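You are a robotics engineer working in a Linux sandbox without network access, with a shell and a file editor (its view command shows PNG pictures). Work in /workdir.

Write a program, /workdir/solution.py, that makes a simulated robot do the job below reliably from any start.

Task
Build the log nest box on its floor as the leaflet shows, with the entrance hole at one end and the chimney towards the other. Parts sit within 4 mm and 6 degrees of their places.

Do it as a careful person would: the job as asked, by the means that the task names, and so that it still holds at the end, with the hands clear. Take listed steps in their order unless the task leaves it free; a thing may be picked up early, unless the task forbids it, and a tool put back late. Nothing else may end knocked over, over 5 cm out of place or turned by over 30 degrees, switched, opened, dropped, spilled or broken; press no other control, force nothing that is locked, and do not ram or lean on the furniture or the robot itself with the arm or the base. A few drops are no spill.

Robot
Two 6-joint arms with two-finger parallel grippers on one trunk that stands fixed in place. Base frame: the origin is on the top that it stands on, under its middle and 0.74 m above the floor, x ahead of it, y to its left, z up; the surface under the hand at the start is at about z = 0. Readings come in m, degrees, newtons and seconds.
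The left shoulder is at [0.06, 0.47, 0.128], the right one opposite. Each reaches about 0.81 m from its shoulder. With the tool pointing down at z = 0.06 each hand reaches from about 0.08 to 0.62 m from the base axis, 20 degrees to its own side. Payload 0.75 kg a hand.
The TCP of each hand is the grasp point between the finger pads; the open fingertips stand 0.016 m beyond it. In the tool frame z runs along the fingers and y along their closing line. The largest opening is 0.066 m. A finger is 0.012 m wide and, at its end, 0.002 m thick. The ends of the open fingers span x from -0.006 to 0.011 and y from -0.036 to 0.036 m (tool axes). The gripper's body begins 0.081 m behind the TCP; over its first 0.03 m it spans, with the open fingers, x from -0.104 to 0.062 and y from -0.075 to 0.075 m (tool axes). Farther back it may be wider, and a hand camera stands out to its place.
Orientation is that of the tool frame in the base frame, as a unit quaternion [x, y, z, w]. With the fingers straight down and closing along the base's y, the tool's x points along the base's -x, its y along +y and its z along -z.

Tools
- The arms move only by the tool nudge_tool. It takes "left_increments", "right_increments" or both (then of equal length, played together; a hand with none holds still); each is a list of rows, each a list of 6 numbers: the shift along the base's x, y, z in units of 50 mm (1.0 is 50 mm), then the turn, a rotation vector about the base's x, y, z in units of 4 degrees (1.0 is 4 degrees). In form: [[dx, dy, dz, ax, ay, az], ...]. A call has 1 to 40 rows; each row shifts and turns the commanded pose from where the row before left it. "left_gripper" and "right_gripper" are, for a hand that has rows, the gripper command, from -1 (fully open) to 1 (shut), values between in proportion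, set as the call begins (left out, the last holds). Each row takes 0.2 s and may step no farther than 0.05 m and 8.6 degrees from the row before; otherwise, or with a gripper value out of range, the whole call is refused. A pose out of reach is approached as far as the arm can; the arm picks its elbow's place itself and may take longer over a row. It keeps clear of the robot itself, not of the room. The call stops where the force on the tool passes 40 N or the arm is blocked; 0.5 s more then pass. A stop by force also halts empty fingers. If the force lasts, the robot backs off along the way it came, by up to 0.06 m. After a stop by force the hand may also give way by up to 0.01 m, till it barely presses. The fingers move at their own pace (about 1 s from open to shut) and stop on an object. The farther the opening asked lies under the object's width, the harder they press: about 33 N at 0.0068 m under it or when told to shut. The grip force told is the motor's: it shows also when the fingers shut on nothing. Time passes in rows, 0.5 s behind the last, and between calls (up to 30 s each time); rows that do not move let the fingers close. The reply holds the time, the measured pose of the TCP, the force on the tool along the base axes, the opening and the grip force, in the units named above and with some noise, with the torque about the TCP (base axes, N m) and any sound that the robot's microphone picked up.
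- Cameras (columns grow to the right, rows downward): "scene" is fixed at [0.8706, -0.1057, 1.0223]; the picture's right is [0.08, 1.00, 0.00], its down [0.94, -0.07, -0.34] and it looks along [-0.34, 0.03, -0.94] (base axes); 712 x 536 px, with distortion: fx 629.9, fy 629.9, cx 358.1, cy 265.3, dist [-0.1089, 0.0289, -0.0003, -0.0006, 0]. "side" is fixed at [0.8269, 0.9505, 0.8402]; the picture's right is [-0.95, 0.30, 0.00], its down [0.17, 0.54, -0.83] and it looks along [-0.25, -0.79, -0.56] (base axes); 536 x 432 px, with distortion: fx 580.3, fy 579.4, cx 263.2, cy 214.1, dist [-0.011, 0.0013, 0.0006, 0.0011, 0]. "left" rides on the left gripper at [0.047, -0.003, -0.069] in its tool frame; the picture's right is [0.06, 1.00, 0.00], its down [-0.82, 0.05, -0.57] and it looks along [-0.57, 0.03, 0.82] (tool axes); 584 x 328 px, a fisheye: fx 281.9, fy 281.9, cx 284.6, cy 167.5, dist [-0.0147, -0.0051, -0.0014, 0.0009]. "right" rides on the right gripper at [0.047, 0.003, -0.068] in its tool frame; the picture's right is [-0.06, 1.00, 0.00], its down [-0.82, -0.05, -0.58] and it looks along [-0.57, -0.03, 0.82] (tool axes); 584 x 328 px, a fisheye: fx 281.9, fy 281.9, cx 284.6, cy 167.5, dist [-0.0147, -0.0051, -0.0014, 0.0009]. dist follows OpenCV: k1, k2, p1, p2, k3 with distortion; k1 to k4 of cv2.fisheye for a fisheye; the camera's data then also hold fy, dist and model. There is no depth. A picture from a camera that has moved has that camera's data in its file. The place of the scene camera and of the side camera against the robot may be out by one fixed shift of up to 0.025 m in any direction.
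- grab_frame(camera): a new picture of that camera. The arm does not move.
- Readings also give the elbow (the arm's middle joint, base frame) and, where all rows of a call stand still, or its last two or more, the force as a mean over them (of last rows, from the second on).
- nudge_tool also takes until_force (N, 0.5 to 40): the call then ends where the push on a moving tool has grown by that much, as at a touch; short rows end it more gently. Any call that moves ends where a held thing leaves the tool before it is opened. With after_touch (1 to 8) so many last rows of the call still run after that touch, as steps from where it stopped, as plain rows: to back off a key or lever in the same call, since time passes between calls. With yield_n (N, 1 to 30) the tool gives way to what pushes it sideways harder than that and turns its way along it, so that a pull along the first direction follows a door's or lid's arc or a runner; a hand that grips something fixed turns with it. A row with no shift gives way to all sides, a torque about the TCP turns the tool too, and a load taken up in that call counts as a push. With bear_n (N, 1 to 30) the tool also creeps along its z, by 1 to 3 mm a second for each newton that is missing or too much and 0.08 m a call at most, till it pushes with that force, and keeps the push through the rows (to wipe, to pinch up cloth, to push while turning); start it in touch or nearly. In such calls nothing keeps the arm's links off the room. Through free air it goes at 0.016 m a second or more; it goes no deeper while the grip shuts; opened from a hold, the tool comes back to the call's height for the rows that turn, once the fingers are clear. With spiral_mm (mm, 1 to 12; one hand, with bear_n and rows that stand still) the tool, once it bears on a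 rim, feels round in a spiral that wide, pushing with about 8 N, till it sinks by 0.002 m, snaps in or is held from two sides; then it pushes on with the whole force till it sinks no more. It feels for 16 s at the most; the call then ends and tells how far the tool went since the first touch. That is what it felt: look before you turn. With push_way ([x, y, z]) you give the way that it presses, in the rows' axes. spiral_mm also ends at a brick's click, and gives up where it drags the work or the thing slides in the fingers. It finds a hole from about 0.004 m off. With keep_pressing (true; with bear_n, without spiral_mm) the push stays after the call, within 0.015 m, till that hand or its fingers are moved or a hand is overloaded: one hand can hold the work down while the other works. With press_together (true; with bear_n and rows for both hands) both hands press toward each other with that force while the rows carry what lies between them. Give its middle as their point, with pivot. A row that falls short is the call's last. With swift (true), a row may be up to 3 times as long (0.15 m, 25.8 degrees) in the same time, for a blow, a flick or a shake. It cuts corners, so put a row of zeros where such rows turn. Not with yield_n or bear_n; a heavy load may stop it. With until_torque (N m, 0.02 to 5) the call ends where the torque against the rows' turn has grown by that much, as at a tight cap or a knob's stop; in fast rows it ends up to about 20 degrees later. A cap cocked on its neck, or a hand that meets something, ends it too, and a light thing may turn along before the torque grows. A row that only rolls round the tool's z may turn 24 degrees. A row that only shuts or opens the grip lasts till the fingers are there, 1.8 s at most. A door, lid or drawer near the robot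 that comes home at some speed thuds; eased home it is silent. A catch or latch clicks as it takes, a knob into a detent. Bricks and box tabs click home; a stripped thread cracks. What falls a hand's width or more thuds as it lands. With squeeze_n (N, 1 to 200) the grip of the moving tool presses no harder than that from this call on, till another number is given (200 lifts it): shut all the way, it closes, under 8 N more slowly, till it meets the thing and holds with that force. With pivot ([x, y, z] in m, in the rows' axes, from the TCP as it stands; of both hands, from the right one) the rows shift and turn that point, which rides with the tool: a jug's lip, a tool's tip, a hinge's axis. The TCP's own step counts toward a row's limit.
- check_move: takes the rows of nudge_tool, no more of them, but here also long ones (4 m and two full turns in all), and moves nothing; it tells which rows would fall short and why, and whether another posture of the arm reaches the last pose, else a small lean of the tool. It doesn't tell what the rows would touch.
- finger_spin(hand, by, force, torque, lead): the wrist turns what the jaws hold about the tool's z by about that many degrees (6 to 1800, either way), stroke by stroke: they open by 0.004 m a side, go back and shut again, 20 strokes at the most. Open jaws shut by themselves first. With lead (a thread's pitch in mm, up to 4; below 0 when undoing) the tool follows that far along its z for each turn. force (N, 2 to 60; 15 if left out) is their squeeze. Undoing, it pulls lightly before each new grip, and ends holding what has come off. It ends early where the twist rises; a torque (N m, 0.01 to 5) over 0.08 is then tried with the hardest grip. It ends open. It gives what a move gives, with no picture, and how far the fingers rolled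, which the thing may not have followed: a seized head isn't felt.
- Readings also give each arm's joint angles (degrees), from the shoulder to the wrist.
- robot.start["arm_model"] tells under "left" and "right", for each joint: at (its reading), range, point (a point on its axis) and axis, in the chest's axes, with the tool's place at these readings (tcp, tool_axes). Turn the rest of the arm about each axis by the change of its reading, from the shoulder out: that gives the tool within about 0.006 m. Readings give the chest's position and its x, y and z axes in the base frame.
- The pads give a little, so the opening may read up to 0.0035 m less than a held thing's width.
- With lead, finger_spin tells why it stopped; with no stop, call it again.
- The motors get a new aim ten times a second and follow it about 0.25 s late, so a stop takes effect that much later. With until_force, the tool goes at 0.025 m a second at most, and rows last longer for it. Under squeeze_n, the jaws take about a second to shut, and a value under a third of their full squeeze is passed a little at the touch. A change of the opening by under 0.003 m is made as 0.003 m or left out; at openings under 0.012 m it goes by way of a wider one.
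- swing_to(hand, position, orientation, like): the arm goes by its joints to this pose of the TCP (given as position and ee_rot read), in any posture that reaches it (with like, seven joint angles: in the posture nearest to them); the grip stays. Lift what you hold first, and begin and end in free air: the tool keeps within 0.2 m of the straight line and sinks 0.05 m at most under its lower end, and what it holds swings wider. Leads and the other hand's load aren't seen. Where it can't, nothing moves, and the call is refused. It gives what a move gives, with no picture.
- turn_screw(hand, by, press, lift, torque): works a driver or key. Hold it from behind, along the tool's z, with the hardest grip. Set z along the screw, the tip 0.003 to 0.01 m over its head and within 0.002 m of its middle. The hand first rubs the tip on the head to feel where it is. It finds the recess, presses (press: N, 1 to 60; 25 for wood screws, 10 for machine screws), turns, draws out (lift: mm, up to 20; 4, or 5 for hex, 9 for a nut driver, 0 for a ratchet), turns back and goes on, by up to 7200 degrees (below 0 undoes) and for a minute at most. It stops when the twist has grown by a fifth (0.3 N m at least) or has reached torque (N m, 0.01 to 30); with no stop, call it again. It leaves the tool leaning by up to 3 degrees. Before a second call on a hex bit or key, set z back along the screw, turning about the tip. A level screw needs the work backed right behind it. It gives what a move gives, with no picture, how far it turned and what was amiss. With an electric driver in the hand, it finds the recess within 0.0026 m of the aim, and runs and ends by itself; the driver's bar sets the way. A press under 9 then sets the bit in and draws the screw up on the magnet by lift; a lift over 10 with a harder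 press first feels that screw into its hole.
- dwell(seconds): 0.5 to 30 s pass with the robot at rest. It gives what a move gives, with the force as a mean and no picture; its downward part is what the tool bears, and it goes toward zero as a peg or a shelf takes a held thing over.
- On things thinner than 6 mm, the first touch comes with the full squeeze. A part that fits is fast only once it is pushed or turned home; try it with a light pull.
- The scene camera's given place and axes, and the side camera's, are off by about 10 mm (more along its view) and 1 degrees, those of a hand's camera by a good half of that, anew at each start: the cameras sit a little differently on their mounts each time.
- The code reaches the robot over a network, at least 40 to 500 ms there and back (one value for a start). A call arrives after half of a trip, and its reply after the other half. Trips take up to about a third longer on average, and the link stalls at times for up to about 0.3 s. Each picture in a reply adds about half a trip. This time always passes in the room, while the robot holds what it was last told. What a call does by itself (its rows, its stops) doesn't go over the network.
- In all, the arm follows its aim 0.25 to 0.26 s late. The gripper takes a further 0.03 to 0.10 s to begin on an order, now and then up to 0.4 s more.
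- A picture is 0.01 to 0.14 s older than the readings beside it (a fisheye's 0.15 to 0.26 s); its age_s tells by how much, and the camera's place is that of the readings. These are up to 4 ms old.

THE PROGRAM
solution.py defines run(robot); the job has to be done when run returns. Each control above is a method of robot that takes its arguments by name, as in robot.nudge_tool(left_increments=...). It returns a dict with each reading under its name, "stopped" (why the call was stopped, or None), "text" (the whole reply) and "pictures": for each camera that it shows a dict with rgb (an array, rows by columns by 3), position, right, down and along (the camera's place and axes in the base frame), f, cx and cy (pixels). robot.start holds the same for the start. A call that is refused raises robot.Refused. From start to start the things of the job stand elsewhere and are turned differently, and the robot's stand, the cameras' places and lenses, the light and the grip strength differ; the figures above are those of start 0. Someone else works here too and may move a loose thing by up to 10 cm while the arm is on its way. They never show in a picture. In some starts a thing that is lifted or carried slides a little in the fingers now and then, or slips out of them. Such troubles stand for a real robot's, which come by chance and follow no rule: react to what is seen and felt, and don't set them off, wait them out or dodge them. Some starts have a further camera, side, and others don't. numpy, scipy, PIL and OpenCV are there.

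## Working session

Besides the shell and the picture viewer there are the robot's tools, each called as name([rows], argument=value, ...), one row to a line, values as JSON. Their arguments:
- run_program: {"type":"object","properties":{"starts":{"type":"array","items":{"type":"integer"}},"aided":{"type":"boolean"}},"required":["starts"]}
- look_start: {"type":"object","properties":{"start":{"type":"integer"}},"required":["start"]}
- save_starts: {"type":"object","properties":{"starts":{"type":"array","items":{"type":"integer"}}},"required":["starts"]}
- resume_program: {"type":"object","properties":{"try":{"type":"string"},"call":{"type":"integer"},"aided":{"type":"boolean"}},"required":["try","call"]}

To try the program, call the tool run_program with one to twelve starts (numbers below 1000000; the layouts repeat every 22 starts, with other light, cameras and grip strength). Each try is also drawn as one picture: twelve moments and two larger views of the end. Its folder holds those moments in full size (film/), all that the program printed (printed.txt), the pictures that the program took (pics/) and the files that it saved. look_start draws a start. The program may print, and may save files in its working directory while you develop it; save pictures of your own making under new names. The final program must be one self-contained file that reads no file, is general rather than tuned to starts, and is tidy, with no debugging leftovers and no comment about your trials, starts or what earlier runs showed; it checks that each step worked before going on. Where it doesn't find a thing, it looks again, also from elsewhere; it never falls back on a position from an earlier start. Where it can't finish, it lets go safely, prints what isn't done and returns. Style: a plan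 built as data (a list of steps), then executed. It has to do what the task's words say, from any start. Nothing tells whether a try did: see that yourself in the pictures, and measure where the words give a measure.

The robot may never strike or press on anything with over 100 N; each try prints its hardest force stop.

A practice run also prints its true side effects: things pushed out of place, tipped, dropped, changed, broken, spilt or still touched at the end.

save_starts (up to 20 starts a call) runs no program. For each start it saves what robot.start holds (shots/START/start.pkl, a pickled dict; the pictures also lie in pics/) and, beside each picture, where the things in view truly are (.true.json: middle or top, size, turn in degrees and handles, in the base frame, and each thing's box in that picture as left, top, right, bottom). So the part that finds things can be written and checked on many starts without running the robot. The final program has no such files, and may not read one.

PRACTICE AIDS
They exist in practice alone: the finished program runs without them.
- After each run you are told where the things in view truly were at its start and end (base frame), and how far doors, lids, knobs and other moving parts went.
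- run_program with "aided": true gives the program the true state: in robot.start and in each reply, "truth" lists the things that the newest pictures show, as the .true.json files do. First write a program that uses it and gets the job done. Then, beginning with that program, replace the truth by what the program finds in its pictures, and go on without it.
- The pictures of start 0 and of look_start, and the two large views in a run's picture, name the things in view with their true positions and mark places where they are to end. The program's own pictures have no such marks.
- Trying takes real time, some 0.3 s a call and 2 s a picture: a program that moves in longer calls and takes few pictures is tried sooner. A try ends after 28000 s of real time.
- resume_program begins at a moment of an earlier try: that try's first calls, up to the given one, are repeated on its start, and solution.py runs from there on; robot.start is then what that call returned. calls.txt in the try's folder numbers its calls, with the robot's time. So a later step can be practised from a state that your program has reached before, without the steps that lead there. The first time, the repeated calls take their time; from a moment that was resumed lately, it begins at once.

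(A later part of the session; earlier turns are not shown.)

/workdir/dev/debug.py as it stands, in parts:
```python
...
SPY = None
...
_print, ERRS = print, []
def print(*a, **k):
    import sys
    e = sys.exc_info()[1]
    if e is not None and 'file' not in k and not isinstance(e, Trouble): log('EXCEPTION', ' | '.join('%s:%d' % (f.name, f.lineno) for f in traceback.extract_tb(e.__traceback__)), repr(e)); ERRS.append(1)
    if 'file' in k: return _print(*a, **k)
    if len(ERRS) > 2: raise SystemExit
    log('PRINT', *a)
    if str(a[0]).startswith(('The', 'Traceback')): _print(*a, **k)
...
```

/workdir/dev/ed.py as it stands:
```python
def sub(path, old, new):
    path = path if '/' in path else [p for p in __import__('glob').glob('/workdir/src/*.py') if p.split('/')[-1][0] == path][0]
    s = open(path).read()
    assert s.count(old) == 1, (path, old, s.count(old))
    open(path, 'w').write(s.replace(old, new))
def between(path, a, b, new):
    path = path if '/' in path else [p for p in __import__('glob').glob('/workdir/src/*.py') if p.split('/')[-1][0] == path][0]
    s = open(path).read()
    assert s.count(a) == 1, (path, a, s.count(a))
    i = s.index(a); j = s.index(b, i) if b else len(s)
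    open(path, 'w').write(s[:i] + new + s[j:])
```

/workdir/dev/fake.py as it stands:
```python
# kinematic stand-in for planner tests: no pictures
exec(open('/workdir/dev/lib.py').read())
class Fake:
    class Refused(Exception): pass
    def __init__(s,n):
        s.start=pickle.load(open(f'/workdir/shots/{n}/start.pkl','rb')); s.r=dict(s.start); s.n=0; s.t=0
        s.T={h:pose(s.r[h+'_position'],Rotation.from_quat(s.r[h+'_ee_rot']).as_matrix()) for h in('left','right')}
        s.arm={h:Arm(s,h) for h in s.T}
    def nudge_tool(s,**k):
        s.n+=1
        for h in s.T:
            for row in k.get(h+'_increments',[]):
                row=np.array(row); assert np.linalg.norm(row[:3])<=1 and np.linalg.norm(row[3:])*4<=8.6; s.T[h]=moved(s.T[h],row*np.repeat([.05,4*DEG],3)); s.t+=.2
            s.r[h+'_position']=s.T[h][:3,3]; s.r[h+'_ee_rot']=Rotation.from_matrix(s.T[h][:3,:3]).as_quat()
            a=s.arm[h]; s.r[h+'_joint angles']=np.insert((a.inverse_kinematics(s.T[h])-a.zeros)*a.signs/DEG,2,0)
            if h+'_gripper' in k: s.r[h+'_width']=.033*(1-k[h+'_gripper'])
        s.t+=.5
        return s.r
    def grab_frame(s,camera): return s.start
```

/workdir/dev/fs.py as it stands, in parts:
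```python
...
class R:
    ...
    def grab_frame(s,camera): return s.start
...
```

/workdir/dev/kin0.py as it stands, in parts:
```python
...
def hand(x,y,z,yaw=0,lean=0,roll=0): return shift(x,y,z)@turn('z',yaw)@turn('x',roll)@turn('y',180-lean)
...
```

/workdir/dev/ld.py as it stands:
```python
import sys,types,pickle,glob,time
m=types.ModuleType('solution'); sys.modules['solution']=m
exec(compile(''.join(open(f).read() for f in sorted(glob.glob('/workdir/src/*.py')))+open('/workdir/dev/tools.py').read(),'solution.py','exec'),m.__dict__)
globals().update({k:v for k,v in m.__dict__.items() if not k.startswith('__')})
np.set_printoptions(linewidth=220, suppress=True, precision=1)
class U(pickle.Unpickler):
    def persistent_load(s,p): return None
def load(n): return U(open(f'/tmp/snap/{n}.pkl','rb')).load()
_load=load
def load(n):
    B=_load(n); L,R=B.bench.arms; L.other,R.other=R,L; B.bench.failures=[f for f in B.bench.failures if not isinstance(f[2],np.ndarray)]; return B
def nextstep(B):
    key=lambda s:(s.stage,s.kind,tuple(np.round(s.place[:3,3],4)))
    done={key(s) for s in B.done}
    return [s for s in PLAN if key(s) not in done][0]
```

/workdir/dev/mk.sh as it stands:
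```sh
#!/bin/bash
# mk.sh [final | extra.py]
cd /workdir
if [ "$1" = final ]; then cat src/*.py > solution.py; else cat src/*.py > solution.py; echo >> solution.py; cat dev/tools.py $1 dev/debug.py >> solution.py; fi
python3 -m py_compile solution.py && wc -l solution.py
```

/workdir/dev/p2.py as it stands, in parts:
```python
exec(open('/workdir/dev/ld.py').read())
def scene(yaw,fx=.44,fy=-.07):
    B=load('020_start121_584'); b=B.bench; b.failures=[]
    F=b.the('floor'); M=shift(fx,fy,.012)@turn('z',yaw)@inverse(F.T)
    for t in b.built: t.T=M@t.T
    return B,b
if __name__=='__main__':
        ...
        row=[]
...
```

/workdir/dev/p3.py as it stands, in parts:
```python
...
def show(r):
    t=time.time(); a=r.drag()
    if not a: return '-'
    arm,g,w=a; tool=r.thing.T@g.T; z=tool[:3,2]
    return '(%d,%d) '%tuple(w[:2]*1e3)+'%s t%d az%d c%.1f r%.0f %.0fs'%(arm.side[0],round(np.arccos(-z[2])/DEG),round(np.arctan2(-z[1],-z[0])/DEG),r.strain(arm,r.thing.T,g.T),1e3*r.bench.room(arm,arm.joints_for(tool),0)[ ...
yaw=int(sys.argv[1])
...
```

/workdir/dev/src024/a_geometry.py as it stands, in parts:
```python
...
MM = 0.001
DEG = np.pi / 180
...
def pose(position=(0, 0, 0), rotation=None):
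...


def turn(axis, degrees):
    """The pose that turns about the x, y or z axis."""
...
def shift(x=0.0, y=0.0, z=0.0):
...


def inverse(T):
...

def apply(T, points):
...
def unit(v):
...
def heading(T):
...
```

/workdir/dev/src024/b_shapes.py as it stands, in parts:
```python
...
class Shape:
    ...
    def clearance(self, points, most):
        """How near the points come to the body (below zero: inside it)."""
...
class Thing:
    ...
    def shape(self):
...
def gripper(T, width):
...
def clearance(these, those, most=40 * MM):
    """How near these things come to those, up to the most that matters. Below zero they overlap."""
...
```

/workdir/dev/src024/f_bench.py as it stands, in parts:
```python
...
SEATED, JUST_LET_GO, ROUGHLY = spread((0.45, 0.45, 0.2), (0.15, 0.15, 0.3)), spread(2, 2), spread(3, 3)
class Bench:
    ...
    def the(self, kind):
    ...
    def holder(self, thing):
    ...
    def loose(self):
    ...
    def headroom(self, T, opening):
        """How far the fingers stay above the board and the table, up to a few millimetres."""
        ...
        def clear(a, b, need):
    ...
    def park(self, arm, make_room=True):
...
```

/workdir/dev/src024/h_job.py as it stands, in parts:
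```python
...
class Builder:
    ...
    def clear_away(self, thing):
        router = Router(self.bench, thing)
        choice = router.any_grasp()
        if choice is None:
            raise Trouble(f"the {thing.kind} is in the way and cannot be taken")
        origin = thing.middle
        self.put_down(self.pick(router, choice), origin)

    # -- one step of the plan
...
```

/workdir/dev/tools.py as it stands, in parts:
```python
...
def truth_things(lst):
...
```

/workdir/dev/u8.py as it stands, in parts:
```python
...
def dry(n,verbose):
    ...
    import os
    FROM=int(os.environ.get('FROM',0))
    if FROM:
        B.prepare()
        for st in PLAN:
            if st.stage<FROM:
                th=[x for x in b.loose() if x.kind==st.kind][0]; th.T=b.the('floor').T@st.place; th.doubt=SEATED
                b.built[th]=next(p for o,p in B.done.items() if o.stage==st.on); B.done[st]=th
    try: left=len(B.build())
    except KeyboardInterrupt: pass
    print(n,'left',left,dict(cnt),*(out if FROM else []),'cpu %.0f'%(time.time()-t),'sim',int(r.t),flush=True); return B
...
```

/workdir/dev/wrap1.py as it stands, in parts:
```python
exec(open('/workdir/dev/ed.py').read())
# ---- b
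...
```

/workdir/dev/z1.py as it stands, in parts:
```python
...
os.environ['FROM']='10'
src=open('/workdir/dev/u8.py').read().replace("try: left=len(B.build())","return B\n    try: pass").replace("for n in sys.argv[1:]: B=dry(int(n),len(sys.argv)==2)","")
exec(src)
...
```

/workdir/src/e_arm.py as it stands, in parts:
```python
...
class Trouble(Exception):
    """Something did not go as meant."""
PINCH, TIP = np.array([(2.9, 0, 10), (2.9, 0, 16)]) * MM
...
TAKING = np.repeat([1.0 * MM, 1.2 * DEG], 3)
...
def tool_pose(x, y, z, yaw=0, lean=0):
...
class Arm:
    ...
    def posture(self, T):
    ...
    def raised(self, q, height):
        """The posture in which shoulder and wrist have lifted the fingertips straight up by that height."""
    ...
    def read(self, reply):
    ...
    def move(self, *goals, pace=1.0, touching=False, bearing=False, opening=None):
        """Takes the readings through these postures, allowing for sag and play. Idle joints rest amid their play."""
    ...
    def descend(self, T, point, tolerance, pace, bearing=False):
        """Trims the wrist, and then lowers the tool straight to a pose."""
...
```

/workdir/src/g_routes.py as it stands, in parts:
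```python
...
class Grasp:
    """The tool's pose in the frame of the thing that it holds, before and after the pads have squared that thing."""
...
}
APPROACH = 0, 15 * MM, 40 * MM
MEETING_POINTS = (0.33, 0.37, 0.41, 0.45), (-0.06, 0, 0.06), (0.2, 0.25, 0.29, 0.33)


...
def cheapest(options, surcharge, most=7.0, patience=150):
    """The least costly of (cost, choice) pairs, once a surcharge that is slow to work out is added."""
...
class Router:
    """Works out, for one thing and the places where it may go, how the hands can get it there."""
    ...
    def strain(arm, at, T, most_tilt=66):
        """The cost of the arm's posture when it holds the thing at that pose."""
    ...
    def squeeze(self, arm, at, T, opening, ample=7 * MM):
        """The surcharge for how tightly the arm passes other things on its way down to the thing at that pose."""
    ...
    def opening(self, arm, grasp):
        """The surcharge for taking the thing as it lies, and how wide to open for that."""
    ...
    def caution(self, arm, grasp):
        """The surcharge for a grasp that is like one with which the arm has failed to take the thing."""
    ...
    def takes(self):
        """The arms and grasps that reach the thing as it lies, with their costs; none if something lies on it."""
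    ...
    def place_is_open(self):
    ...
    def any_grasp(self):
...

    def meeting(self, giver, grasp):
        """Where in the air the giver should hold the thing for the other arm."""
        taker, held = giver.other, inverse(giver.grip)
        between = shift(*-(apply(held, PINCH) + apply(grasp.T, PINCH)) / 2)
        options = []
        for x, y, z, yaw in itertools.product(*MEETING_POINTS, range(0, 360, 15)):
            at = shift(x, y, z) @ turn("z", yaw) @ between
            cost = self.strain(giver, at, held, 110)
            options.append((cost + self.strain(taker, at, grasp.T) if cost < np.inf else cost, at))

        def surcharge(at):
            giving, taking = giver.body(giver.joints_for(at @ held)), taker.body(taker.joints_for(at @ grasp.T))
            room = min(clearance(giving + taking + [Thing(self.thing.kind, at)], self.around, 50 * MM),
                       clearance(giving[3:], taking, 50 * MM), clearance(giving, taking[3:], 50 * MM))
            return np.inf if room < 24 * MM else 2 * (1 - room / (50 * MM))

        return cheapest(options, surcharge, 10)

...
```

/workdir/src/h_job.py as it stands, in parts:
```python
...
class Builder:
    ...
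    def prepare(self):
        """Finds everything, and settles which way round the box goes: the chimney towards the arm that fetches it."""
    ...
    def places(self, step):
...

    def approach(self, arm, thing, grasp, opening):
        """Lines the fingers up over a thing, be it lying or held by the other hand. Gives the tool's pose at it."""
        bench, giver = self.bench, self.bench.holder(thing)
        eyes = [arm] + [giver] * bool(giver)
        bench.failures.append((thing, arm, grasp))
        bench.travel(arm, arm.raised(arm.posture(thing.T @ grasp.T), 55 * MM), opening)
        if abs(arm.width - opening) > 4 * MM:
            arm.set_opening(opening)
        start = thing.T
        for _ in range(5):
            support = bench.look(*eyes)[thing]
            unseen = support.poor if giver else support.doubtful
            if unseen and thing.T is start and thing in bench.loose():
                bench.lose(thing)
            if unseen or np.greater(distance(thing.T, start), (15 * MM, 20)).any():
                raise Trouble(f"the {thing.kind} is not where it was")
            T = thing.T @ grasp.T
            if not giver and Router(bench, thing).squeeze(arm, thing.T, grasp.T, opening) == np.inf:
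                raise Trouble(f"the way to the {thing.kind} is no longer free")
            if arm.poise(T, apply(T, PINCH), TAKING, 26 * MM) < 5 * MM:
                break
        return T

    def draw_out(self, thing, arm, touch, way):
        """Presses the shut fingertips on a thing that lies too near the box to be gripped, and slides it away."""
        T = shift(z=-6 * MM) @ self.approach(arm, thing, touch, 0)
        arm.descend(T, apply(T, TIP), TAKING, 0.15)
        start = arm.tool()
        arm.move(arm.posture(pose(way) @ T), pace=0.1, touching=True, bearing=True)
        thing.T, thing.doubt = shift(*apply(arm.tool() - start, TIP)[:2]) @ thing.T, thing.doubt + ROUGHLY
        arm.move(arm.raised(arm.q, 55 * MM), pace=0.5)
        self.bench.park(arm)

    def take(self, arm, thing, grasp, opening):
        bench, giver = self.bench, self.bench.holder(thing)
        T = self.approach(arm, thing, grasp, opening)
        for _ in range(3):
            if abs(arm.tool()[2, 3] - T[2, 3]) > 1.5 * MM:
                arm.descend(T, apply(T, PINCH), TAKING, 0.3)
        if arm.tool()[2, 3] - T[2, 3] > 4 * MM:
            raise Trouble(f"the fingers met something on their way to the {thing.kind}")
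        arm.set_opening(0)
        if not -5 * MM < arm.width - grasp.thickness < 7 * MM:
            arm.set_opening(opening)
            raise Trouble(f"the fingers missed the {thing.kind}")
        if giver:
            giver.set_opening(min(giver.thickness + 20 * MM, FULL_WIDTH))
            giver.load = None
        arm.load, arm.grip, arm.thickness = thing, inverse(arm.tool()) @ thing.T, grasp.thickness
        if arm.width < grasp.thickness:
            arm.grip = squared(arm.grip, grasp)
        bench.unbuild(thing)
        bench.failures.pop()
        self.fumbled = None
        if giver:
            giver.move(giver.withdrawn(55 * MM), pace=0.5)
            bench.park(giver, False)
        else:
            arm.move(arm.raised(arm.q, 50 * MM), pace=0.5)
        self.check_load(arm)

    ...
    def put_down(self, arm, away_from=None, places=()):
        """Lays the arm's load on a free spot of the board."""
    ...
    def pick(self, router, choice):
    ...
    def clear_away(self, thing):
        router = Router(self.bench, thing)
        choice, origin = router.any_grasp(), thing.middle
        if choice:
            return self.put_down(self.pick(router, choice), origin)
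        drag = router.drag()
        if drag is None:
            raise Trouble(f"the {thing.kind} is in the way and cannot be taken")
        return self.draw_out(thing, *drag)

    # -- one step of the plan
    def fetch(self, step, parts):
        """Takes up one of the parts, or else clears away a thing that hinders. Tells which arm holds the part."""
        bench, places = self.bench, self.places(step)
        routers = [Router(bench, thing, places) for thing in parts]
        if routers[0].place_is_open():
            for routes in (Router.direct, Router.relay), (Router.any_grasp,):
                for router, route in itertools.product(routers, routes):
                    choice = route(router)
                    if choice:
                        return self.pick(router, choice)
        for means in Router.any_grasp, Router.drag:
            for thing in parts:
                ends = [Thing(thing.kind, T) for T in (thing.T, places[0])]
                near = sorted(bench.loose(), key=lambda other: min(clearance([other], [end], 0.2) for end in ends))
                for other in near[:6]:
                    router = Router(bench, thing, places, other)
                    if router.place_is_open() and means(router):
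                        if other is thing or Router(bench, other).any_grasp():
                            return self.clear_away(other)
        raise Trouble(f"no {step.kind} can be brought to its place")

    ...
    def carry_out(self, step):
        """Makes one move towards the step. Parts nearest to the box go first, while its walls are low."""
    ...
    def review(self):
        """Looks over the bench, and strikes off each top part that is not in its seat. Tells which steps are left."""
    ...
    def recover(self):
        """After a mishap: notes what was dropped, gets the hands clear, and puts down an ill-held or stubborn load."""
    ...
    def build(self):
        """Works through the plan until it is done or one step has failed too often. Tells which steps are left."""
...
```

run_program(starts=[163,156], aided=true)

```text
start 163: the program ran to its end; ended at 380 s after 162 calls; force stops 0; side effects: none; picture: runs/025_start163/film.png
truly, at the start (base frame, m): nest box floor middle [0.44, -0.07, 0.027], turned 90.0 degrees; notched log middle [0.572, -0.215, 0.024], turned 180.0 degrees; notched log middle [0.572, -0.268, 0.024], turned 180.0 degrees; notched log middle [0.572, -0.321, 0.024], turned 180.0 degrees; notched log middle [0.572, -0.374, 0.024], turned 180.0 degrees; notched log middle [0.543, -0.422, 0.024], turned -172.0 degrees; notched log middle [0.572, -0.48, 0.024], turned 180.0 degrees; notched log middle [0.455, -0.295, 0.024], turned 90.0 degrees; notched log middle [0.403, -0.295, 0.024], turned 90.0 degrees; notched log middle [0.64, -0.07, 0.024], turned 90.0 degrees; notched log middle [0.585, -0.07, 0.024], turned 90.0 degrees; notched log middle [0.64, 0.13, 0.024], turned 90.0 degrees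; notched log middle [0.43, 0.067, 0.024], turned 180.0 degrees; entrance gable middle [0.585, 0.13, 0.05], turned 90.0 degrees; plain gable middle [0.335, -0.385, 0.05], turned -82.0 degrees; ridge pole middle [0.43, 0.122, 0.02], turned 90.0 degrees
truly, at the end (base frame, m): nest box floor middle [0.44, -0.07, 0.027], turned 90.0 degrees; notched log middle [0.572, -0.215, 0.024], turned 180.0 degrees; notched log middle [0.572, -0.268, 0.024], turned 180.0 degrees; notched log middle [0.572, -0.321, 0.024], turned 180.0 degrees; notched log middle [0.572, -0.374, 0.024], turned -180.0 degrees; notched log middle [0.543, -0.422, 0.024], turned -172.0 degrees; notched log middle [0.572, -0.48, 0.024], turned -180.0 degrees; notched log middle [0.455, -0.295, 0.024], turned 90.0 degrees; notched log middle [0.403, -0.295, 0.024], turned 90.0 degrees; notched log middle [0.64, -0.07, 0.024], turned 90.0 degrees; notched log middle [0.384, -0.07, 0.042], turned 90.0 degrees; notched log middle [0.64, 0.13, 0.024], turned 90.0 degrees; notched log middle [0.496, -0.071, 0.042], turned 90.0 degrees; entrance gable middle [0.585, 0.13, 0.05], turned 90.0 degrees; plain gable middle [0.335, -0.385, 0.05], turned -82.0 degrees; ridge pole middle [0.437, 0.117, 0.02], turned 91.0 degrees
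ridge pole left tilt 15 way [  0. -40.] went [ 1. -1.  0.] yaw 0 tilt 0 F [-2.  2.  2.] [-7.  8. 12.] [-6.  9. -0.] [ 4. -6. -2.]
ridge pole left tilt 15 way [  0. -30.] went [0. 0. 0.] yaw 0 tilt 0 F [-3.  3. -3.] [-8.  7. 12.] [-6.  8.  0.] [ 3. -3. -4.]
ridge pole left tilt 15 way [-80.   -0.3] went [-2. -1.  0.] yaw 0 tilt 0 F [ 2. -1.  4.] [-9.  9.  9.] [ 7. -8. -2.] [ 1. -2. -4.]
ridge pole left tilt 15 way [45.  0.] went [ 8. -3.  0.] yaw -359 tilt 0 F [-2.  2.  2.] [-9.  8.  9.] [-8.  3.  5.] [ 6. -4. -2.]
log right tilt 45 way [-40.   0.] went [0. 0. 0.] yaw 0 tilt 0 F [-8. -5.  1.] [-12.  -6.   6.] [14.  6. -0.] [ 5.  2. -5.]
no touch log [0.  0.1 0. ]
no touch log [ 0.  -0.1  0. ]
The nest box is built. No part is seen more than 0.5 mm beside its place.

start 156: the program ran to its end; ended at 408 s after 148 calls; force stops 0; side effects: none; picture: runs/025_start156/film.png
truly, at the start (base frame, m): nest box floor middle [0.428, -0.069, 0.027], turned 179.0 degrees; notched log middle [0.572, -0.215, 0.024], turned 180.0 degrees; notched log middle [0.572, -0.268, 0.024], turned 180.0 degrees; notched log middle [0.572, -0.321, 0.024], turned 180.0 degrees; notched log middle [0.572, -0.374, 0.024], turned 180.0 degrees; notched log middle [0.572, -0.427, 0.024], turned 180.0 degrees; notched log middle [0.572, -0.48, 0.024], turned 180.0 degrees; notched log middle [0.455, -0.295, 0.024], turned 90.0 degrees; notched log middle [0.403, -0.295, 0.024], turned 90.0 degrees; notched log middle [0.64, -0.07, 0.024], turned 90.0 degrees; notched log middle [0.585, -0.07, 0.024], turned 90.0 degrees; notched log middle [0.64, 0.13, 0.024], turned 90.0 degrees; notched log middle [0.43, 0.067, 0.024], turned 180.0 degrees; entrance gable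 middle [0.585, 0.13, 0.05], turned 90.0 degrees; plain gable middle [0.35, -0.295, 0.05], turned 90.0 degrees; ridge pole middle [0.43, 0.122, 0.02], turned 90.0 degrees
truly, at the end (base frame, m): nest box floor middle [0.428, -0.069, 0.027], turned 179.0 degrees; notched log middle [0.572, -0.215, 0.024], turned -180.0 degrees; notched log middle [0.572, -0.268, 0.024], turned 180.0 degrees; notched log middle [0.572, -0.321, 0.024], turned 180.0 degrees; notched log middle [0.572, -0.374, 0.024], turned -180.0 degrees; notched log middle [0.572, -0.427, 0.024], turned -180.0 degrees; notched log middle [0.572, -0.48, 0.024], turned 180.0 degrees; notched log middle [0.455, -0.295, 0.024], turned 90.0 degrees; notched log middle [0.403, -0.295, 0.024], turned 90.0 degrees; notched log middle [0.646, -0.092, 0.023], turned 82.0 degrees; notched log middle [0.429, -0.013, 0.042], turned -1.0 degrees; notched log middle [0.64, 0.13, 0.024], turned 90.0 degrees; notched log middle [0.428, -0.125, 0.042], turned 179.0 degrees; entrance gable middle [0.585, 0.13, 0.05], turned 90.0 degrees; plain gable middle [0.35, -0.295, 0.05], turned 90.0 degrees; ridge pole middle [0.439, 0.118, 0.02], turned 91.0 degrees
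ridge pole left tilt 15 way [  0. -40.] went [ 0. -1.  0.] yaw 0 tilt 0 F [-6.  6.  1.] [-3.  2.  8.] [-7.  8. -0.] [ 8. -8. -2.]
ridge pole left tilt 15 way [  0. -30.] went [ 1. -1.  0.] yaw 0 tilt 0 F [-3.  3.  0.] [-8.  7.  8.] [-5.  6.  1.] [ 1. -1. -4.]
no touch ridge pole None
ridge pole left tilt 15 way [45.  0.] went [ 8. -2.  0.] yaw -359 tilt 0 F [-2.  1.  2.] [-4.  2.  6.] [-10.   6.   3.] [ 7. -5. -2.]
log right tilt 45 way [-40.   0.] went [0. 0. 0.] yaw 0 tilt 0 F [-1. -0.  2.] [-7. -5.  6.] [12.  8. -2.] [ 3.  4. -5.]
no touch log [0.  0.1 0. ]
log right tilt 45 way [  0. -50.] went [  6. -22.  -1.] yaw -8 tilt 90 F [-2. -2.  4.] [-7. -6.  5.] [13. 10.  1.] [ 4.  1. -4.]
The nest box is built. No part is seen more than 0.7 mm beside its place.
```

```bash
cd /workdir; export OMP_NUM_THREADS=1; cat > /tmp/t.py <<'E'
exec(open('/workdir/dev/ld.py').read())
for run in ('025_start163','025_start156'):
    start,tape=pickle.load(open(f'/workdir/runs/{run}/tape.pkl','rb'))
    for i,(n,k,q) in enumerate(tape):
        if n=='nudge_tool':
            for s in ('left','right'):
                if s+'_increments' in k and q[s+'_width']<.004:
                    T=pose(q[s+'_position'],Rotation.from_quat(q[s+'_ee_rot']).as_matrix()); tip=apply(T,TIP)*1e3
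                    if tip[2]<75: print(run[-3:],i+1,s[0],len(k[s+'_increments']),'cmd',np.sum(k[s+'_increments'],0)[:3]*50,'tip',tip,'F',np.array(q[s+'_contact_force']))
E
python3 /tmp/t.py | head -60; grep -n "move" runs/025_start163/log.txt | tail -42 | head -20 | cut -c1-150
```

```text
163 95 l 5 cmd [ -4.8  -0.6 -32.1] tip [426.  117.4  56.3] F [-2.5  1.6  1.5]
163 97 l 12 cmd [  0.3  -0.5 -33.6] tip [426.1 117.1  30.5] F [-7.3  7.9 12.3]
163 98 l 14 cmd [ -1.4 -44.5   4.4] tip [424.   77.2  21.6] F [-6.2  8.7 -0.2]
163 108 l 5 cmd [  0.   -5.1 -37.7] tip [426.3 117.4  56.2] F [-2.   0.7  2.8]
163 110 l 3 cmd [-0.3 -3.5  8.4] tip [425.7 116.5  56.4] F [-2.6  2.7 -2.9]
163 111 l 12 cmd [  2.4   1.8 -40.8] tip [428.7 115.7  30.6] F [-7.7  7.2 12.2]
163 112 l 11 cmd [ -2.1 -33.1   1.9] tip [427.3  86.4  21.7] F [-5.6  7.9  0.2]
163 122 l 5 cmd [ -3.5  -1.  -31. ] tip [374.6 113.9  55.1] F [ 2.1 -0.7  3.8]
163 124 l 12 cmd [  1.7  -1.2 -32.5] tip [374.1 114.3  28.3] F [-9.4  8.8  8.8]
163 125 l 23 cmd [-85.3   0.7  -3.5] tip [292.  117.5  10.5] F [ 6.9 -7.9 -2.3]
163 126 l 6 cmd [ 1.9  2.7 57.8] tip [290.4 118.4  65.3] F [ 0.7 -1.8 -3.9]
163 135 l 3 cmd [  0.3  -3.3 -26.5] tip [476.8 117.7  56.7] F [-1.8  1.5  2.4]
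163 137 l 12 cmd [  1.   -1.7 -31.6] tip [478.2 116.2  32.2] F [-8.7  7.7  9.3]
163 138 l 15 cmd [48.6  1.6  3.5] tip [519.8 108.9  31. ] F [-8.2  3.2  4.9]
163 148 r 4 cmd [ -1.3   4.9 -29.6] tip [641.1 -72.2  56.9] F [-12.8  -6.8   0.7]
163 150 r 3 cmd [-0.1  0.5 26. ] tip [641.3 -70.9  66.8] F [10.   5.7 -2. ]
163 151 r 3 cmd [ -1.7  -1.1 -27.2] tip [639.6 -71.3  59.2] F [-7.6 -5.1  1.2]
163 152 r 11 cmd [  1.2   0.7 -31. ] tip [642.9 -69.3  39.9] F [-12.3  -5.8   5.5]
163 153 r 14 cmd [-42.6   2.5  -3.3] tip [604.8 -75.6  16.7] F [14.5  6.1 -0.2]
163 154 r 7 cmd [ 7.  -6.7 65.8] tip [601.7 -72.7  71. ] F [ 4.8  1.8 -4.9]
156 84 l 3 cmd [  3.    0.7 -29.5] tip [430.5 127.6  50.2] F [-5.8  5.6  0.6]
156 86 l 11 cmd [  1.7  -0.4 -31.6] tip [434.5 125.7  26.7] F [-3.3  2.4  8.5]
156 87 l 14 cmd [ -1.5 -44.2   3.5] tip [432.   86.7  19.4] F [-6.8  7.8 -0.2]
156 97 l 5 cmd [  2.1  -0.  -38. ] tip [431.2 125.9  50.7] F [-3.1  2.9  0.2]
156 99 l 11 cmd [  2.3  -0.8 -30.7] tip [433.2 124.6  26.6] F [-7.9  7.1  8.1]
156 100 l 11 cmd [ -1.8 -32.8   2.2] tip [433.1  96.4  19.4] F [-5.1  6.3  0.8]
156 101 l 7 cmd [-0.2  4.9 65.6] tip [432.   97.3  73. ] F [ 0.6 -1.2 -4.4]
156 110 l 3 cmd [  2.4  -0.1 -26. ] tip [482.7 124.5  51.8] F [-1.6  0.9  2. ]
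156 112 l 12 cmd [  1.1  -0.4 -31.9] tip [482.7 123.9  26.8] F [-4.2  1.9  6. ]
156 113 l 15 cmd [46.5  0.8  2.7] tip [524.3 116.2  24.8] F [-9.9  6.   2.9]
156 123 r 4 cmd [  1.5  -2.2 -30.2] tip [642.7 -75.3  60.2] F [-0.6 -0.4  2.1]
156 125 r 12 cmd [  1.    0.4 -32.3] tip [644.5 -74.8  37.4] F [-7.3 -4.7  6.4]
156 126 r 14 cmd [-42.6   2.1  -3.2] tip [606.9 -82.7  14.5] F [11.8  7.8 -1.9]
156 127 r 7 cmd [ 6.3 -9.1 63.1] tip [606.2 -84.1  68.2] F [ 3.2  3.5 -4.6]
156 136 r 3 cmd [  2.9  -1.7 -28.2] tip [643.6 -18.7  58.8] F [-1.8 -1.5  3.5]
156 138 r 14 cmd [ -0.1   0.3 -34.1] tip [644.7 -17.6  33. ] F [-7.2 -5.5  5.4]
156 139 r 16 cmd [  1.1 -51.9  -1.5] tip [637.6 -61.   15.4] F [12.8  9.7  0.6]
156 140 r 7 cmd [-5.4  9.6 68.8] tip [638.3 -63.4  67.3] F [ 4.4  1.3 -4. ]
118:[81 194s]   move r 1 [ 0.  -0.1  0.  -0.7 -0.   0.3] err [ 0.01  0.15 -0.2   0.25  0.08  0.14]
124:[86 200s]   move r 1 [ 0.  -7.   0.  -2.2  1.6  4.8] err [ 0.   -0.09  0.04 -0.24 -0.2   0.45]
129:[93 206s]   move l 1 [ 11.8  10.3 -14.8   4.7  28.6   4.7] err [ 0.02 -0.01  0.02  0.38 -0.25 -0.31]
131:[95 208s]   move l 1 [ 0.   3.3  0.  -0.6 -0.3  0.8] err [ 0.02  0.02 -0.24 -0.04  0.14  0.11]
133:[97 212s]   move l 2 [ 0.   3.9  0.   0.1 -1.6 -0.4] err [-0.02 -0.89 -0.01  0.06  0.34 -0.09]
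134:[98 215s]   move l 1 [-3.4  5.5 -7.9  0.8  2.5 -3.3] err [-0.09  0.15 -0.04  0.05  0.12 -0.1 ]
135:[99 218s]   move l 1 [ 0.  -6.1  0.  -0.2  2.4  0.7] err [-0.04 -0.05  0.11  0.32 -0.11 -0.11]
137:[100 224s]   move l 2 [ 89.4 -40.7  14.4  -7.2  35.    3.7] err [-0.01  0.18  0.41  0.04 -0.25 -0.04]
140:[103 234s]   move l 1 [-103.    38.8  -24.2   31.    -5.5   84.5] err [-0.13  0.    0.1  -0.17 -0.24 -0.12]
143:[106 240s]   move l 1 [ 17.3  -4.3  17.5 -24.9 -32.2 -85. ] err [ 0.04 -0.11  0.18 -0.05  0.07 -0.19]
145:[108 243s]   move l 1 [ 0.   3.3  0.  -0.3 -1.3 -0.1] err [ 0.   -0.24  0.31  0.21 -0.39 -0.48]
147:[110 245s]   move l 1 [-0.4  0.   0.   0.9 -0.1 -0.5] err [-0.1   0.02 -0.01  0.09  0.15  0.09]
148:[111 248s]   move l 2 [ 0.   4.   0.   0.4 -1.8 -0.9] err [ 0.03 -0.61 -0.48  0.21  0.43 -0.14]
149:[112 251s]   move l 1 [-2.4  4.5 -6.3 -0.2  2.9 -1.8] err [ 0.12  0.31 -0.31 -0.01 -0.    0.08]
150:[113 253s]   move l 1 [ 0.  -6.2  0.  -0.2  2.4  0.7] err [-0.1   0.16 -0.13 -0.02  0.24 -0.2 ]
152:[114 259s]   move l 2 [ 88.6 -39.9  12.9  -7.   35.6   4. ] err [-0.08  0.08 -0.22  0.   -0.09  0.25]
155:[117 270s]   move l 1 [-103.    38.9  -23.5   31.1   -5.7   84.2] err [ 0.03 -0.19  0.61 -0.08 -0.55 -0.18]
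158:[120 276s]   move l 1 [ 18.4   8.   -3.8 -39.4   3.8 -79. ] err [ 0.1   0.44 -0.82  0.18  0.24  0.28]
160:[122 278s]   move l 1 [ 0.   3.4  0.  -0.6 -0.6  0.1] err [-0.01 -0.4   0.29 -0.12 -0.48 -0.01]
162:[124 281s]   move l 2 [ 0.   3.9  0.   0.2 -1.5  0.5] err [ 0.01 -0.54 -0.37 -0.15  0.86  0.1 ]
```

```bash
cd /workdir; export OMP_NUM_THREADS=1; cp dev/src024/*.py src/; cat > /tmp/e4.py <<'E'
exec(open('/workdir/dev/ed.py').read())
sub('g','''    def meeting(self, giver, grasp):''','''    def pusher(self, way):
        """An arm, and a pose of its shut fingers just behind the thing, with which it can push the thing that way."""
        at, ahead = self.thing.T, unit(way)
        skin, stations = apply(at, self.thing.shape.skin), [pose(share * way) @ at for share in STROKE]
        rear = skin[skin @ ahead < (skin @ ahead).min() + 6 * MM]
        spot = np.append((rear.min(0) + rear.max(0))[:2] / 2, rear[:, 2].min() + 11 * MM) - RUN_UP * ahead
        options = []
        for yaw, lean, roll in itertools.product(range(0, 360, 20), (15, 30, 45), range(0, 360, 30)):
            tool = tool_pose(*spot, yaw, lean) @ turn("z", roll) @ pose(-PINCH)
            if tool[:3, 2] @ ahead > -0.2 and min(self.bench.headroom(T, 0) for T in (tool, pose(way) @ tool)) > MM:
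                touch = Grasp(inverse(at) @ tool, inverse(at) @ tool, 0, 0)
                options += [(max(self.strain(arm, T, touch.T) for T in (at, stations[-1])) + self.caution(arm, touch),
                             (arm, touch)) for arm in self.bench.arms]

        def surcharge(choice):
            arm, touch = choice
            cost = self.squeeze(arm, at, touch.T, 0)
            return cost if cost == np.inf else max(cost, *(self.squeeze(arm, T, touch.T, 0) for T in stations))

        return cheapest(options, surcharge, 12, 600)

    def push(self):
        """An arm, a pose of its fingers and a way with which to slide the thing along the box to where it can be had."""
        thing, floor = self.thing, self.bench.the("floor")
        away = thing.middle - floor.middle
        along = min(floor.T.T[:2, :3], key=lambda axis: abs(axis @ away))
        ways = [ahead * (far * MM - ahead @ away + RUN_UP) for far in (100, 140) for ahead in (along, -along)
                if ahead @ away < far * MM]
        others = [other for other in self.around if other.kind != "board" and other not in self.bench.built]
        for way in sorted(ways, key=np.linalg.norm):
            after = copy.copy(self)
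            after.thing, after.known = Thing(thing.kind, pose(way - RUN_UP * unit(way)) @ thing.T), {}
            choice = clearance([after.thing], others) > 4 * MM and after.any_grasp() and self.pusher(way)
            if choice:
                return *choice, way
        return None

    def meeting(self, giver, grasp):''')
sub('g','''APPROACH = 0, 15 * MM, 40 * MM
''','''APPROACH = 0, 15 * MM, 40 * MM
RUN_UP, STROKE = 18 * MM, (0.25, 0.5, 0.75, 1)
''')
sub('h','''    def take(self, arm, thing, grasp, opening):
        """Grips a thing, be it lying or held by the other hand."""
''','''    def approach(self, arm, thing, grasp, opening):
        """Brings the fingers to a thing, be it lying or held by the other hand."""
''')
sub('h','''            raise Trouble(f"the fingers met something on their way to the {thing.kind}")
''','''            raise Trouble(f"the fingers met something on their way to the {thing.kind}")

    def push_out(self, thing, arm, touch, way):
        """Slides a thing that lies too near the box to be gripped out into the open, with the shut fingertips."""
        self.approach(arm, thing, touch, 0)
        arm.move(*(arm.posture(pose(share * way) @ thing.T @ touch.T) for share in STROKE), pace=0.15, touching=True)
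        thing.T, thing.doubt = pose(way - RUN_UP * unit(way)) @ thing.T, thing.doubt + ROUGHLY
        arm.move(arm.raised(arm.q, 55 * MM), pace=0.5)
        self.bench.park(arm)

    def take(self, arm, thing, grasp, opening):
        bench, giver = self.bench, self.bench.holder(thing)
        self.approach(arm, thing, grasp, opening)
''')
sub('h','''        choice = router.any_grasp()
        if choice is None:
            raise Trouble(f"the {thing.kind} is in the way and cannot be taken")
        origin = thing.middle
        self.put_down(self.pick(router, choice), origin)
''','''        choice, origin = router.any_grasp(), thing.middle
        if choice:
            return self.put_down(self.pick(router, choice), origin)
        push = router.push()
        if push is None:
            raise Trouble(f"the {thing.kind} is in the way and cannot be taken")
        return self.push_out(thing, *push)
''')
between('h','''        for thing in parts:
            ends =''','''        raise Trouble(f"no {step.kind} can be brought''','''        for means, thing in itertools.product((Router.any_grasp, Router.push), parts):
            ends = [Thing(thing.kind, T) for T in (thing.T, places[0])]
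            near = sorted(bench.loose(), key=lambda other: min(clearance([other], [end], 0.2) for end in ends))
            for other in near[:6]:
                router = Router(bench, thing, places, other)
                if router.place_is_open() and means(router) and (other is thing or Router(bench, other).any_grasp()):
                    return self.clear_away(other)
''')
sub('h','''Takes up one of the parts, or else clears away a thing that hinders. Tells which arm holds the part."""''','''Takes up one of the parts, or else moves it or a thing that hinders. Tells which arm holds the part."""''')
E
python3 /tmp/e4.py; sed -i 's/r.drag()/r.push()/' dev/p3.py; awk 'length>120' src/*.py
python3 dev/p3.py 180 > /tmp/o1 & python3 dev/p3.py 90 > /tmp/o2; wait; cat /tmp/o1 /tmp/o2
```

```text
        """An arm, a pose of its fingers and a way with which to slide the thing along the box to where it can be had."""
180 90 106 -                                    | -                                    | -                                    | -                                   
180 90 120 -                                    | -                                    | -                                    | -                                   
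180 0 106 -                                    | -                                    | -                                    | -                                   
180 0 120 -                                    | -                                    | -                                    | -                                   
180 -90 106 (168,0) r t30 az-80 c0.2 r13 2s      | (138,0) r t30 az-80 c0.2 r10 2s      | (98,0) r t30 az-80 c0.2 r5 2s        | (67,0) r t30 az-80 c0.2 r5 3s       
180 -90 120 (168,0) r t30 az-80 c0.2 r16 2s      | (138,0) r t30 az-80 c0.2 r19 2s      | (98,0) r t30 az-80 c0.2 r19 1s       | (67,0) r t30 az-100 c0.2 r17 1s     
180 180 106 -                                    | -                                    | -                                    | -                                   
180 180 120 -                                    | -                                    | -                                    | -                                   
90 90 106 -                                    | -                                    | -                                    | -                                   
90 90 120 -                                    | -                                    | -                                    | -                                   
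90 0 106 -                                    | -                                    | -                                    | -                                   
90 0 120 -                                    | -                                    | -                                    | -                                   
90 -90 106 (168,0) r t30 az-80 c0.4 r10 2s      | (138,0) r t30 az-100 c0.3 r12 3s     | (98,0) r t30 az-100 c0.3 r5 2s       | (68,0) r t30 az-100 c0.2 r5 2s      
90 -90 120 (168,0) r t30 az-80 c0.2 r18 1s      | (138,0) r t30 az-80 c0.2 r16 1s      | (98,0) r t30 az-80 c0.2 r16 1s       | (68,0) r t30 az-80 c0.2 r16 1s      
90 180 106 -                                    | -                                    | -                                    | -                                   
90 180 120 -                                    | -                                    | -                                    | -                                   
```

```bash
cd /workdir; export OMP_NUM_THREADS=1; cat > /tmp/t.py <<'E'
__name__='x'; exec(open('/workdir/dev/p2.py').read())
B,b=scene(180); pole=b.the('ridge pole'); step=nextstep(B)
def gs(a):
    if not a: return None
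    arm,g=a; p=apply(g.T,PINCH); z=g.T[:3,2]
    return '%s o%d l%d c%d'%(arm.side[0],round(p[0]*1e3),round(np.arctan2(z[0],-z[2])/DEG),round(np.arcsin(z[1])/DEG))
for x,y in ((540,45),(580,45),(620,45),(540,36),(580,36),(546,30),(546,70),(546,-170),(546,-210)):
    pole.T=shift(x*MM,y*MM,.0196)@turn('z',90*(x==546))
    r=Router(b,pole,B.places(step)); r2=Router(b,pole,B.places(step),b.the('roof'))
    print(x,y,len(r.takes()),gs(r.any_grasp()),gs(r2.any_grasp()), gs(cheapest(r.takes(), lambda c: r.opening(*c)[0], 12, 4000)))
pole.T=shift(.412,.045,.0196)@turn('z',6)
for wo in (None,b.the('roof')):
  r=Router(b,pole,B.places(step),wo)
  for L in (100,146,186): print(L,r.pusher(np.array([L*MM,0,0])) is not None)
E
python3 /tmp/t.py
```

```text
540 45 599 None None None
580 45 429 None None None
620 45 272 None None None
540 36 596 None None None
580 36 428 None None None
546 30 566 l o12 l-30 c0 l o12 l-30 c0 l o12 l-30 c0
546 70 573 l o0 l-30 c0 l o0 l-30 c0 l o0 l-30 c0
546 -170 645 r o-12 l20 c0 r o-12 l20 c0 r o-12 l20 c0
546 -210 734 r o0 l10 c0 r o0 l10 c0 r o0 l10 c0
100 True
146 True
186 True
100 True
146 True
186 True
```

```bash
cd /workdir; export OMP_NUM_THREADS=1; cat > /tmp/e5.py <<'E'
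exec(open('/workdir/dev/ed.py').read())
between('g','''    def pusher(self, way):''','''    def meeting(self, giver, grasp):''','''    def hook(self):
        """An arm, a pose of its shut fingers over the gap between the thing and the box, and the way out from there."""
        at, floor, options = self.thing.T, self.bench.the("floor"), []
        side = max((floor.T @ turn("z", degrees) for degrees in range(0, 360, 90)),
                   key=lambda T: T[:3, 0] @ (self.thing.middle - floor.middle))
        skin, way = apply(inverse(side) @ at, self.thing.shape.skin), pose(50 * MM * side[:3, 0])
        for share in 0.5, 0.15, 0.85:
            along = skin[:, 1].min() + share * np.ptp(skin[:, 1])
            section = skin[np.abs(skin[:, 1] - along) < 8 * MM]
            spot = apply(side, np.array([section[:, 0].min() - 5 * MM, along, max(RIM, *section[:, 2]) + 4 * MM]))
            for yaw, lean, roll in itertools.product(range(0, 360, 20), (15, 30, 45), range(0, 360, 30)):
                tool = tool_pose(0, 0, 0, yaw, lean) @ turn("z", roll)
                T = inverse(at) @ pose(spot - min(apply(tool, FINGERTIP), key=lambda corner: corner[2])) @ tool
                touch = Grasp(T, T, 0, 6 * abs(share - 0.5))
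                options += [(touch.cost + self.caution(arm, touch) + self.strain(arm, at, T), (arm, touch, way))
                            for arm in self.bench.arms]

        def surcharge(choice):
            arm, touch, _ = choice
            costs = self.strain(arm, way @ DIP @ at, touch.T) + self.strain(arm, DIP @ at, touch.T)
            if costs == np.inf or clearance(gripper(DIP @ at @ touch.T, 0)[2:], self.around) < 5 * MM:
                return np.inf
            return costs / 2 + self.squeeze(arm, at, touch.T, 0) + self.squeeze(arm, way @ DIP @ at, touch.T, 0)

        return cheapest(options, surcharge, 12, 1500)

''')
sub('g','''RUN_UP, STROKE = 18 * MM, (0.25, 0.5, 0.75, 1)
''','''FINGERTIP, RIM, DIP = np.array([(8.2, 0, 16), (-2.4, 0, 16)]) * MM, 17.6 * MM, shift(z=-14 * MM)
''')
between('h','''    def push_out(self''','''    def take(self, arm''','''    def draw_out(self, thing, arm, touch, way):
        """Hooks the shut fingertips behind a thing that lies too near the box to be gripped, and slides it away."""
        self.approach(arm, thing, touch, 0)
        T = DIP @ thing.T @ touch.T
        arm.descend(T, apply(T, PINCH), TAKING, 0.15)
        arm.move(arm.posture(way @ T), pace=0.15, touching=True)
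        thing.T, thing.doubt = way @ thing.T, thing.doubt + ROUGHLY
        arm.move(arm.raised(arm.q, 60 * MM), pace=0.5)
        self.bench.park(arm)

''')
sub('h','''        push = router.push()
        if push is None:''','''        hook = router.hook()
        if hook is None:''')
sub('h','self.push_out(thing, *push)','self.draw_out(thing, *hook)')
sub('h','Router.push)','Router.hook)')
E
python3 /tmp/e5.py; sed -i 's/r.push()/r.hook()/; s/tuple(w\[:2\]\*1e3)/tuple((tool[:2,3]-r.thing.T[:2,3])*1e3)/' dev/p3.py; awk 'length>120' src/*.py
python3 dev/p3.py 180 > /tmp/o1 & python3 dev/p3.py 90 > /tmp/o2; wait; cat /tmp/o1 /tmp/o2
```

```text
180 90 106 (60,-3) l t30 az100 c0.3 r10 2s      | (3,-5) l t30 az120 c0.2 r4 1s        | (1,-5) l t30 az60 c0.2 r4 1s         | (-4,-6) l t45 az160 c0.6 r4 2s      
180 90 120 (0,-11) l t30 az120 c0.2 r9 1s       | (4,-11) l t30 az80 c0.2 r9 1s        | (4,-11) l t30 az80 c0.2 r9 1s        | (3,-10) l t30 az100 c0.2 r9 1s      
180 0 106 (-5,-63) r t30 az-100 c0.2 r9 1s     | (-13,-61) r t30 az-80 c0.2 r4 1s     | (-13,59) l t45 az100 c0.5 r4 1s      | (-17,53) l t30 az120 c0.2 r8 1s     
180 0 120 (-5,-63) r t30 az-100 c0.2 r14 1s    | (-5,-63) r t30 az-100 c0.2 r10 1s    | (-17,59) l t45 az100 c0.5 r9 1s      | (-9,65) l t30 az120 c0.2 r14 1s     
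180 -90 106 (2,6) r t30 az-60 c0.2 r4 1s         | (7,7) r t15 az-100 c0.1 r4 1s        | (6,6) r t30 az-100 c0.2 r4 1s        | (2,8) r t30 az-120 c0.2 r4 1s       
180 -90 120 (9,6) r t30 az-80 c0.2 r12 1s        | (3,6) r t30 az-40 c0.2 r13 1s        | (9,6) r t30 az-80 c0.2 r12 1s        | (9,6) r t30 az-80 c0.2 r12 1s       
180 180 106 (20,57) l t30 az80 c0.2 r7 3s        | -                                    | (18,-59) r t30 az-100 c0.2 r4 2s     | (20,-57) r t30 az-80 c0.2 r7 2s     
180 180 120 -                                    | -                                    | (22,-60) r t30 az-80 c0.2 r4 2s      | (20,-57) r t30 az-80 c0.2 r7 3s     
90 90 106 (57,-1) l t30 az120 c0.2 r9 2s       | (6,-9) l t45 az60 c0.5 r4 1s         | (5,-7) l t45 az80 c0.5 r4 1s         | (2,-7) l t45 az60 c0.5 r4 3s        
90 90 120 (4,-11) l t30 az80 c0.2 r9 1s        | (4,-11) l t30 az80 c0.2 r9 1s        | (-4,-11) l t30 az100 c0.3 r9 1s      | (-4,-14) l t30 az140 c0.2 r9 1s     
90 0 106 (-5,-63) r t30 az-100 c0.2 r9 1s     | (-7,-59) r t45 az-80 c0.4 r4 1s      | (-13,59) l t45 az100 c0.5 r4 1s      | (-9,65) l t30 az120 c0.2 r8 1s      
90 0 120 (-6,-59) r t30 az-100 c0.2 r13 1s    | (-15,-63) r t45 az-100 c0.4 r10 1s   | (-15,63) l t45 az100 c0.5 r10 1s     | (-9,65) l t30 az120 c0.2 r14 1s     
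90 -90 106 (3,3) r t45 az-60 c0.4 r4 1s         | (1,6) r t30 az-80 c0.3 r4 1s         | (-2,6) r t30 az-100 c0.3 r4 1s       | (3,3) r t45 az-60 c0.4 r4 1s        
90 -90 120 (-2,6) r t30 az-100 c0.2 r9 1s       | (0,6) r t30 az-80 c0.2 r9 1s         | (0,6) r t30 az-80 c0.2 r9 1s         | (2,6) r t30 az-60 c0.2 r10 1s       
90 180 106 (16,58) l t30 az60 c0.4 r8 3s        | -                                    | -                                    | (11,-61) r t30 az-80 c0.2 r9 2s     
90 180 120 (23,56) l t30 az60 c0.2 r5 2s        | -                                    | -                                    | (22,-60) r t30 az-80 c0.2 r8 3s     
```

```bash
cd /workdir; export OMP_NUM_THREADS=1; cat > /tmp/e6.py <<'E'
exec(open('/workdir/dev/ed.py').read())
sub('g','''        for share in 0.5, 0.15, 0.85:
''','''        if clearance([Thing(self.thing.kind, shift(z=2 * MM) @ way @ at)], self.around) < 0:
            return None
        for share in 0.5, 0.15, 0.85:
''')
E
python3 /tmp/e6.py; cat > dev/wrap_drag.py <<'E'

def _true(kind, near):
    SPY.grab_frame(camera='scene')
    return min((t for t in truth_things(SPY.truth) if t.kind == kind), key=lambda t: np.linalg.norm(t.middle - near))
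def shove_in(self, th, gap_mm):
    b = self.bench; floor = b.the('floor')
    side = max((floor.T @ turn('z', d) for d in range(0, 360, 90)), key=lambda T: T[:3, 0] @ (th.middle - floor.middle))
    skin = apply(inverse(side) @ th.T, th.shape.skin); mid = apply(inverse(side), th.middle)
    half = 7.6 * MM if 'pole' in th.kind else 10.8 * MM
    goal = 93.4 * MM + max(half, 11.3 * MM) + gap_mm * MM
    way = pose((goal - mid[0] - 12 * MM) * side[:3, 0]); spot = apply(side, np.array([mid[0] + half + 16 * MM, mid[1], 12 * MM]))
    r = Router(b, th); options = []
    for yaw, lean, roll in itertools.product(range(0, 360, 20), (0, 15, 30), range(0, 360, 30)):
        T = inverse(th.T) @ tool_pose(*spot, yaw, lean) @ turn('z', roll) @ pose(-PINCH)
        if (th.T @ T)[:3, 2] @ side[:3, 0] < .3 and abs((th.T @ T)[:3, 1] @ side[:3, 0]) > .8 * (len(self.done) < 6):
            options += [(r.strain(a, th.T, T) + r.strain(a, way @ th.T, T), (a, Grasp(T, T, 0, 0))) for a in b.arms]
    c = cheapest(options, lambda c: r.squeeze(c[0], th.T, c[1].T, 0) + r.squeeze(c[0], way @ th.T, c[1].T, 0), 12, 1500)
    if not c: raise Trouble('no shove')
    arm, touch = c; self.approach(arm, th, touch, 0); b.failures.pop(); T = th.T @ touch.T
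    arm.move(arm.posture(way @ T), pace=.15, touching=True)
    th.T, th.doubt = pose((goal - mid[0]) * side[:3, 0]) @ th.T, th.doubt + ROUGHLY
    arm.move(arm.raised(arm.q, 60 * MM), pace=.5); b.park(arm); self.review()
def _build(self):
    b = self.bench; self.prepare()
    for _ in range(2):
        self.carry_out(self.review()[0])
    self.review()
    pole = b.the('ridge pole'); lg = min((t for t in b.loose() if t.kind == 'log'), key=lambda t: np.linalg.norm(t.middle - (.64, -.07, 0)))
    again = lambda th: min((t for t in b.loose() if t.kind == th.kind), key=lambda t: np.linalg.norm(t.middle - th.middle))
    for th, g in (pole, 12), (pole, 5), (pole, 0), (pole, 0), (lg, 3), (lg, None):
        try:
            if g is not None: shove_in(self, again(th), g)
            th = again(th); c = Router(b, th).hook()
            if not c: _print('no hook', th.kind); continue
            t0 = _true(th.kind, th.middle); f0 = _true('floor', th.middle); n = len(SPY.tape); z = (th.T @ c[1].T)[:3, 2]
            self.draw_out(th, *c); t1 = _true(th.kind, th.middle); f1 = _true('floor', th.middle)
            F = [np.array(q[c[0].side + '_contact_force']) for name, k, q in SPY.tape[n:] if name == 'nudge_tool']
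            _print(th.kind, c[0].side, 'tilt %.0f' % (np.arccos(-z[2]) / DEG), 'from', (t0.middle - f0.middle)[:2] * 1e3, round(heading(t0.T)), 'went', (t1.middle - t0.middle) * 1e3, round(heading(t1.T)), 'tilt', t1.raw['tilt'], 'floor', (f1.middle - f0.middle)[:2] * 1e3, 'F', *[f.round() for f in F[-4:-2]])
            b.failures.clear(); self.review()
        except Trouble as e:
            _print('trouble', e); self.recover(); self.review()
    return []
Builder.build = _build
E
bash dev/mk.sh dev/wrap_drag.py; cat > /tmp/t.py <<'E'
# smoke test of hook + draw_out on the kinematic stand-in
src=open('/workdir/dev/u8.py').read().replace("    try: left=len(B.build())","""    p=b.the('ridge pole'); F=b.the('floor'); p.T=shift(F.T[0,3]-.028,F.T[1,3]+.113,.0196)@turn('z',4)
    do=B.draw_out
    B.draw_out=lambda *a:(print('draw_out',a[0].kind,a[1].side),do(*a))
    try: left=len(B.build())""")
exec(src)
E
FROM=9 python3 /tmp/t.py 9 2>&1 | tail
```

```text
2539 solution.py
Stage 9: unsupported operand type(s) for +: 'NoneType' and 'float'.
draw_out ridge pole left
Stage 9: unsupported operand type(s) for +: 'NoneType' and 'float'.
draw_out ridge pole left
Stage 9: unsupported operand type(s) for +: 'NoneType' and 'float'.
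draw_out ridge pole left
Stage 9: unsupported operand type(s) for +: 'NoneType' and 'float'.
draw_out ridge pole left
Stage 9: unsupported operand type(s) for +: 'NoneType' and 'float'.
9 left 3 {} cpu 231 sim 272
```

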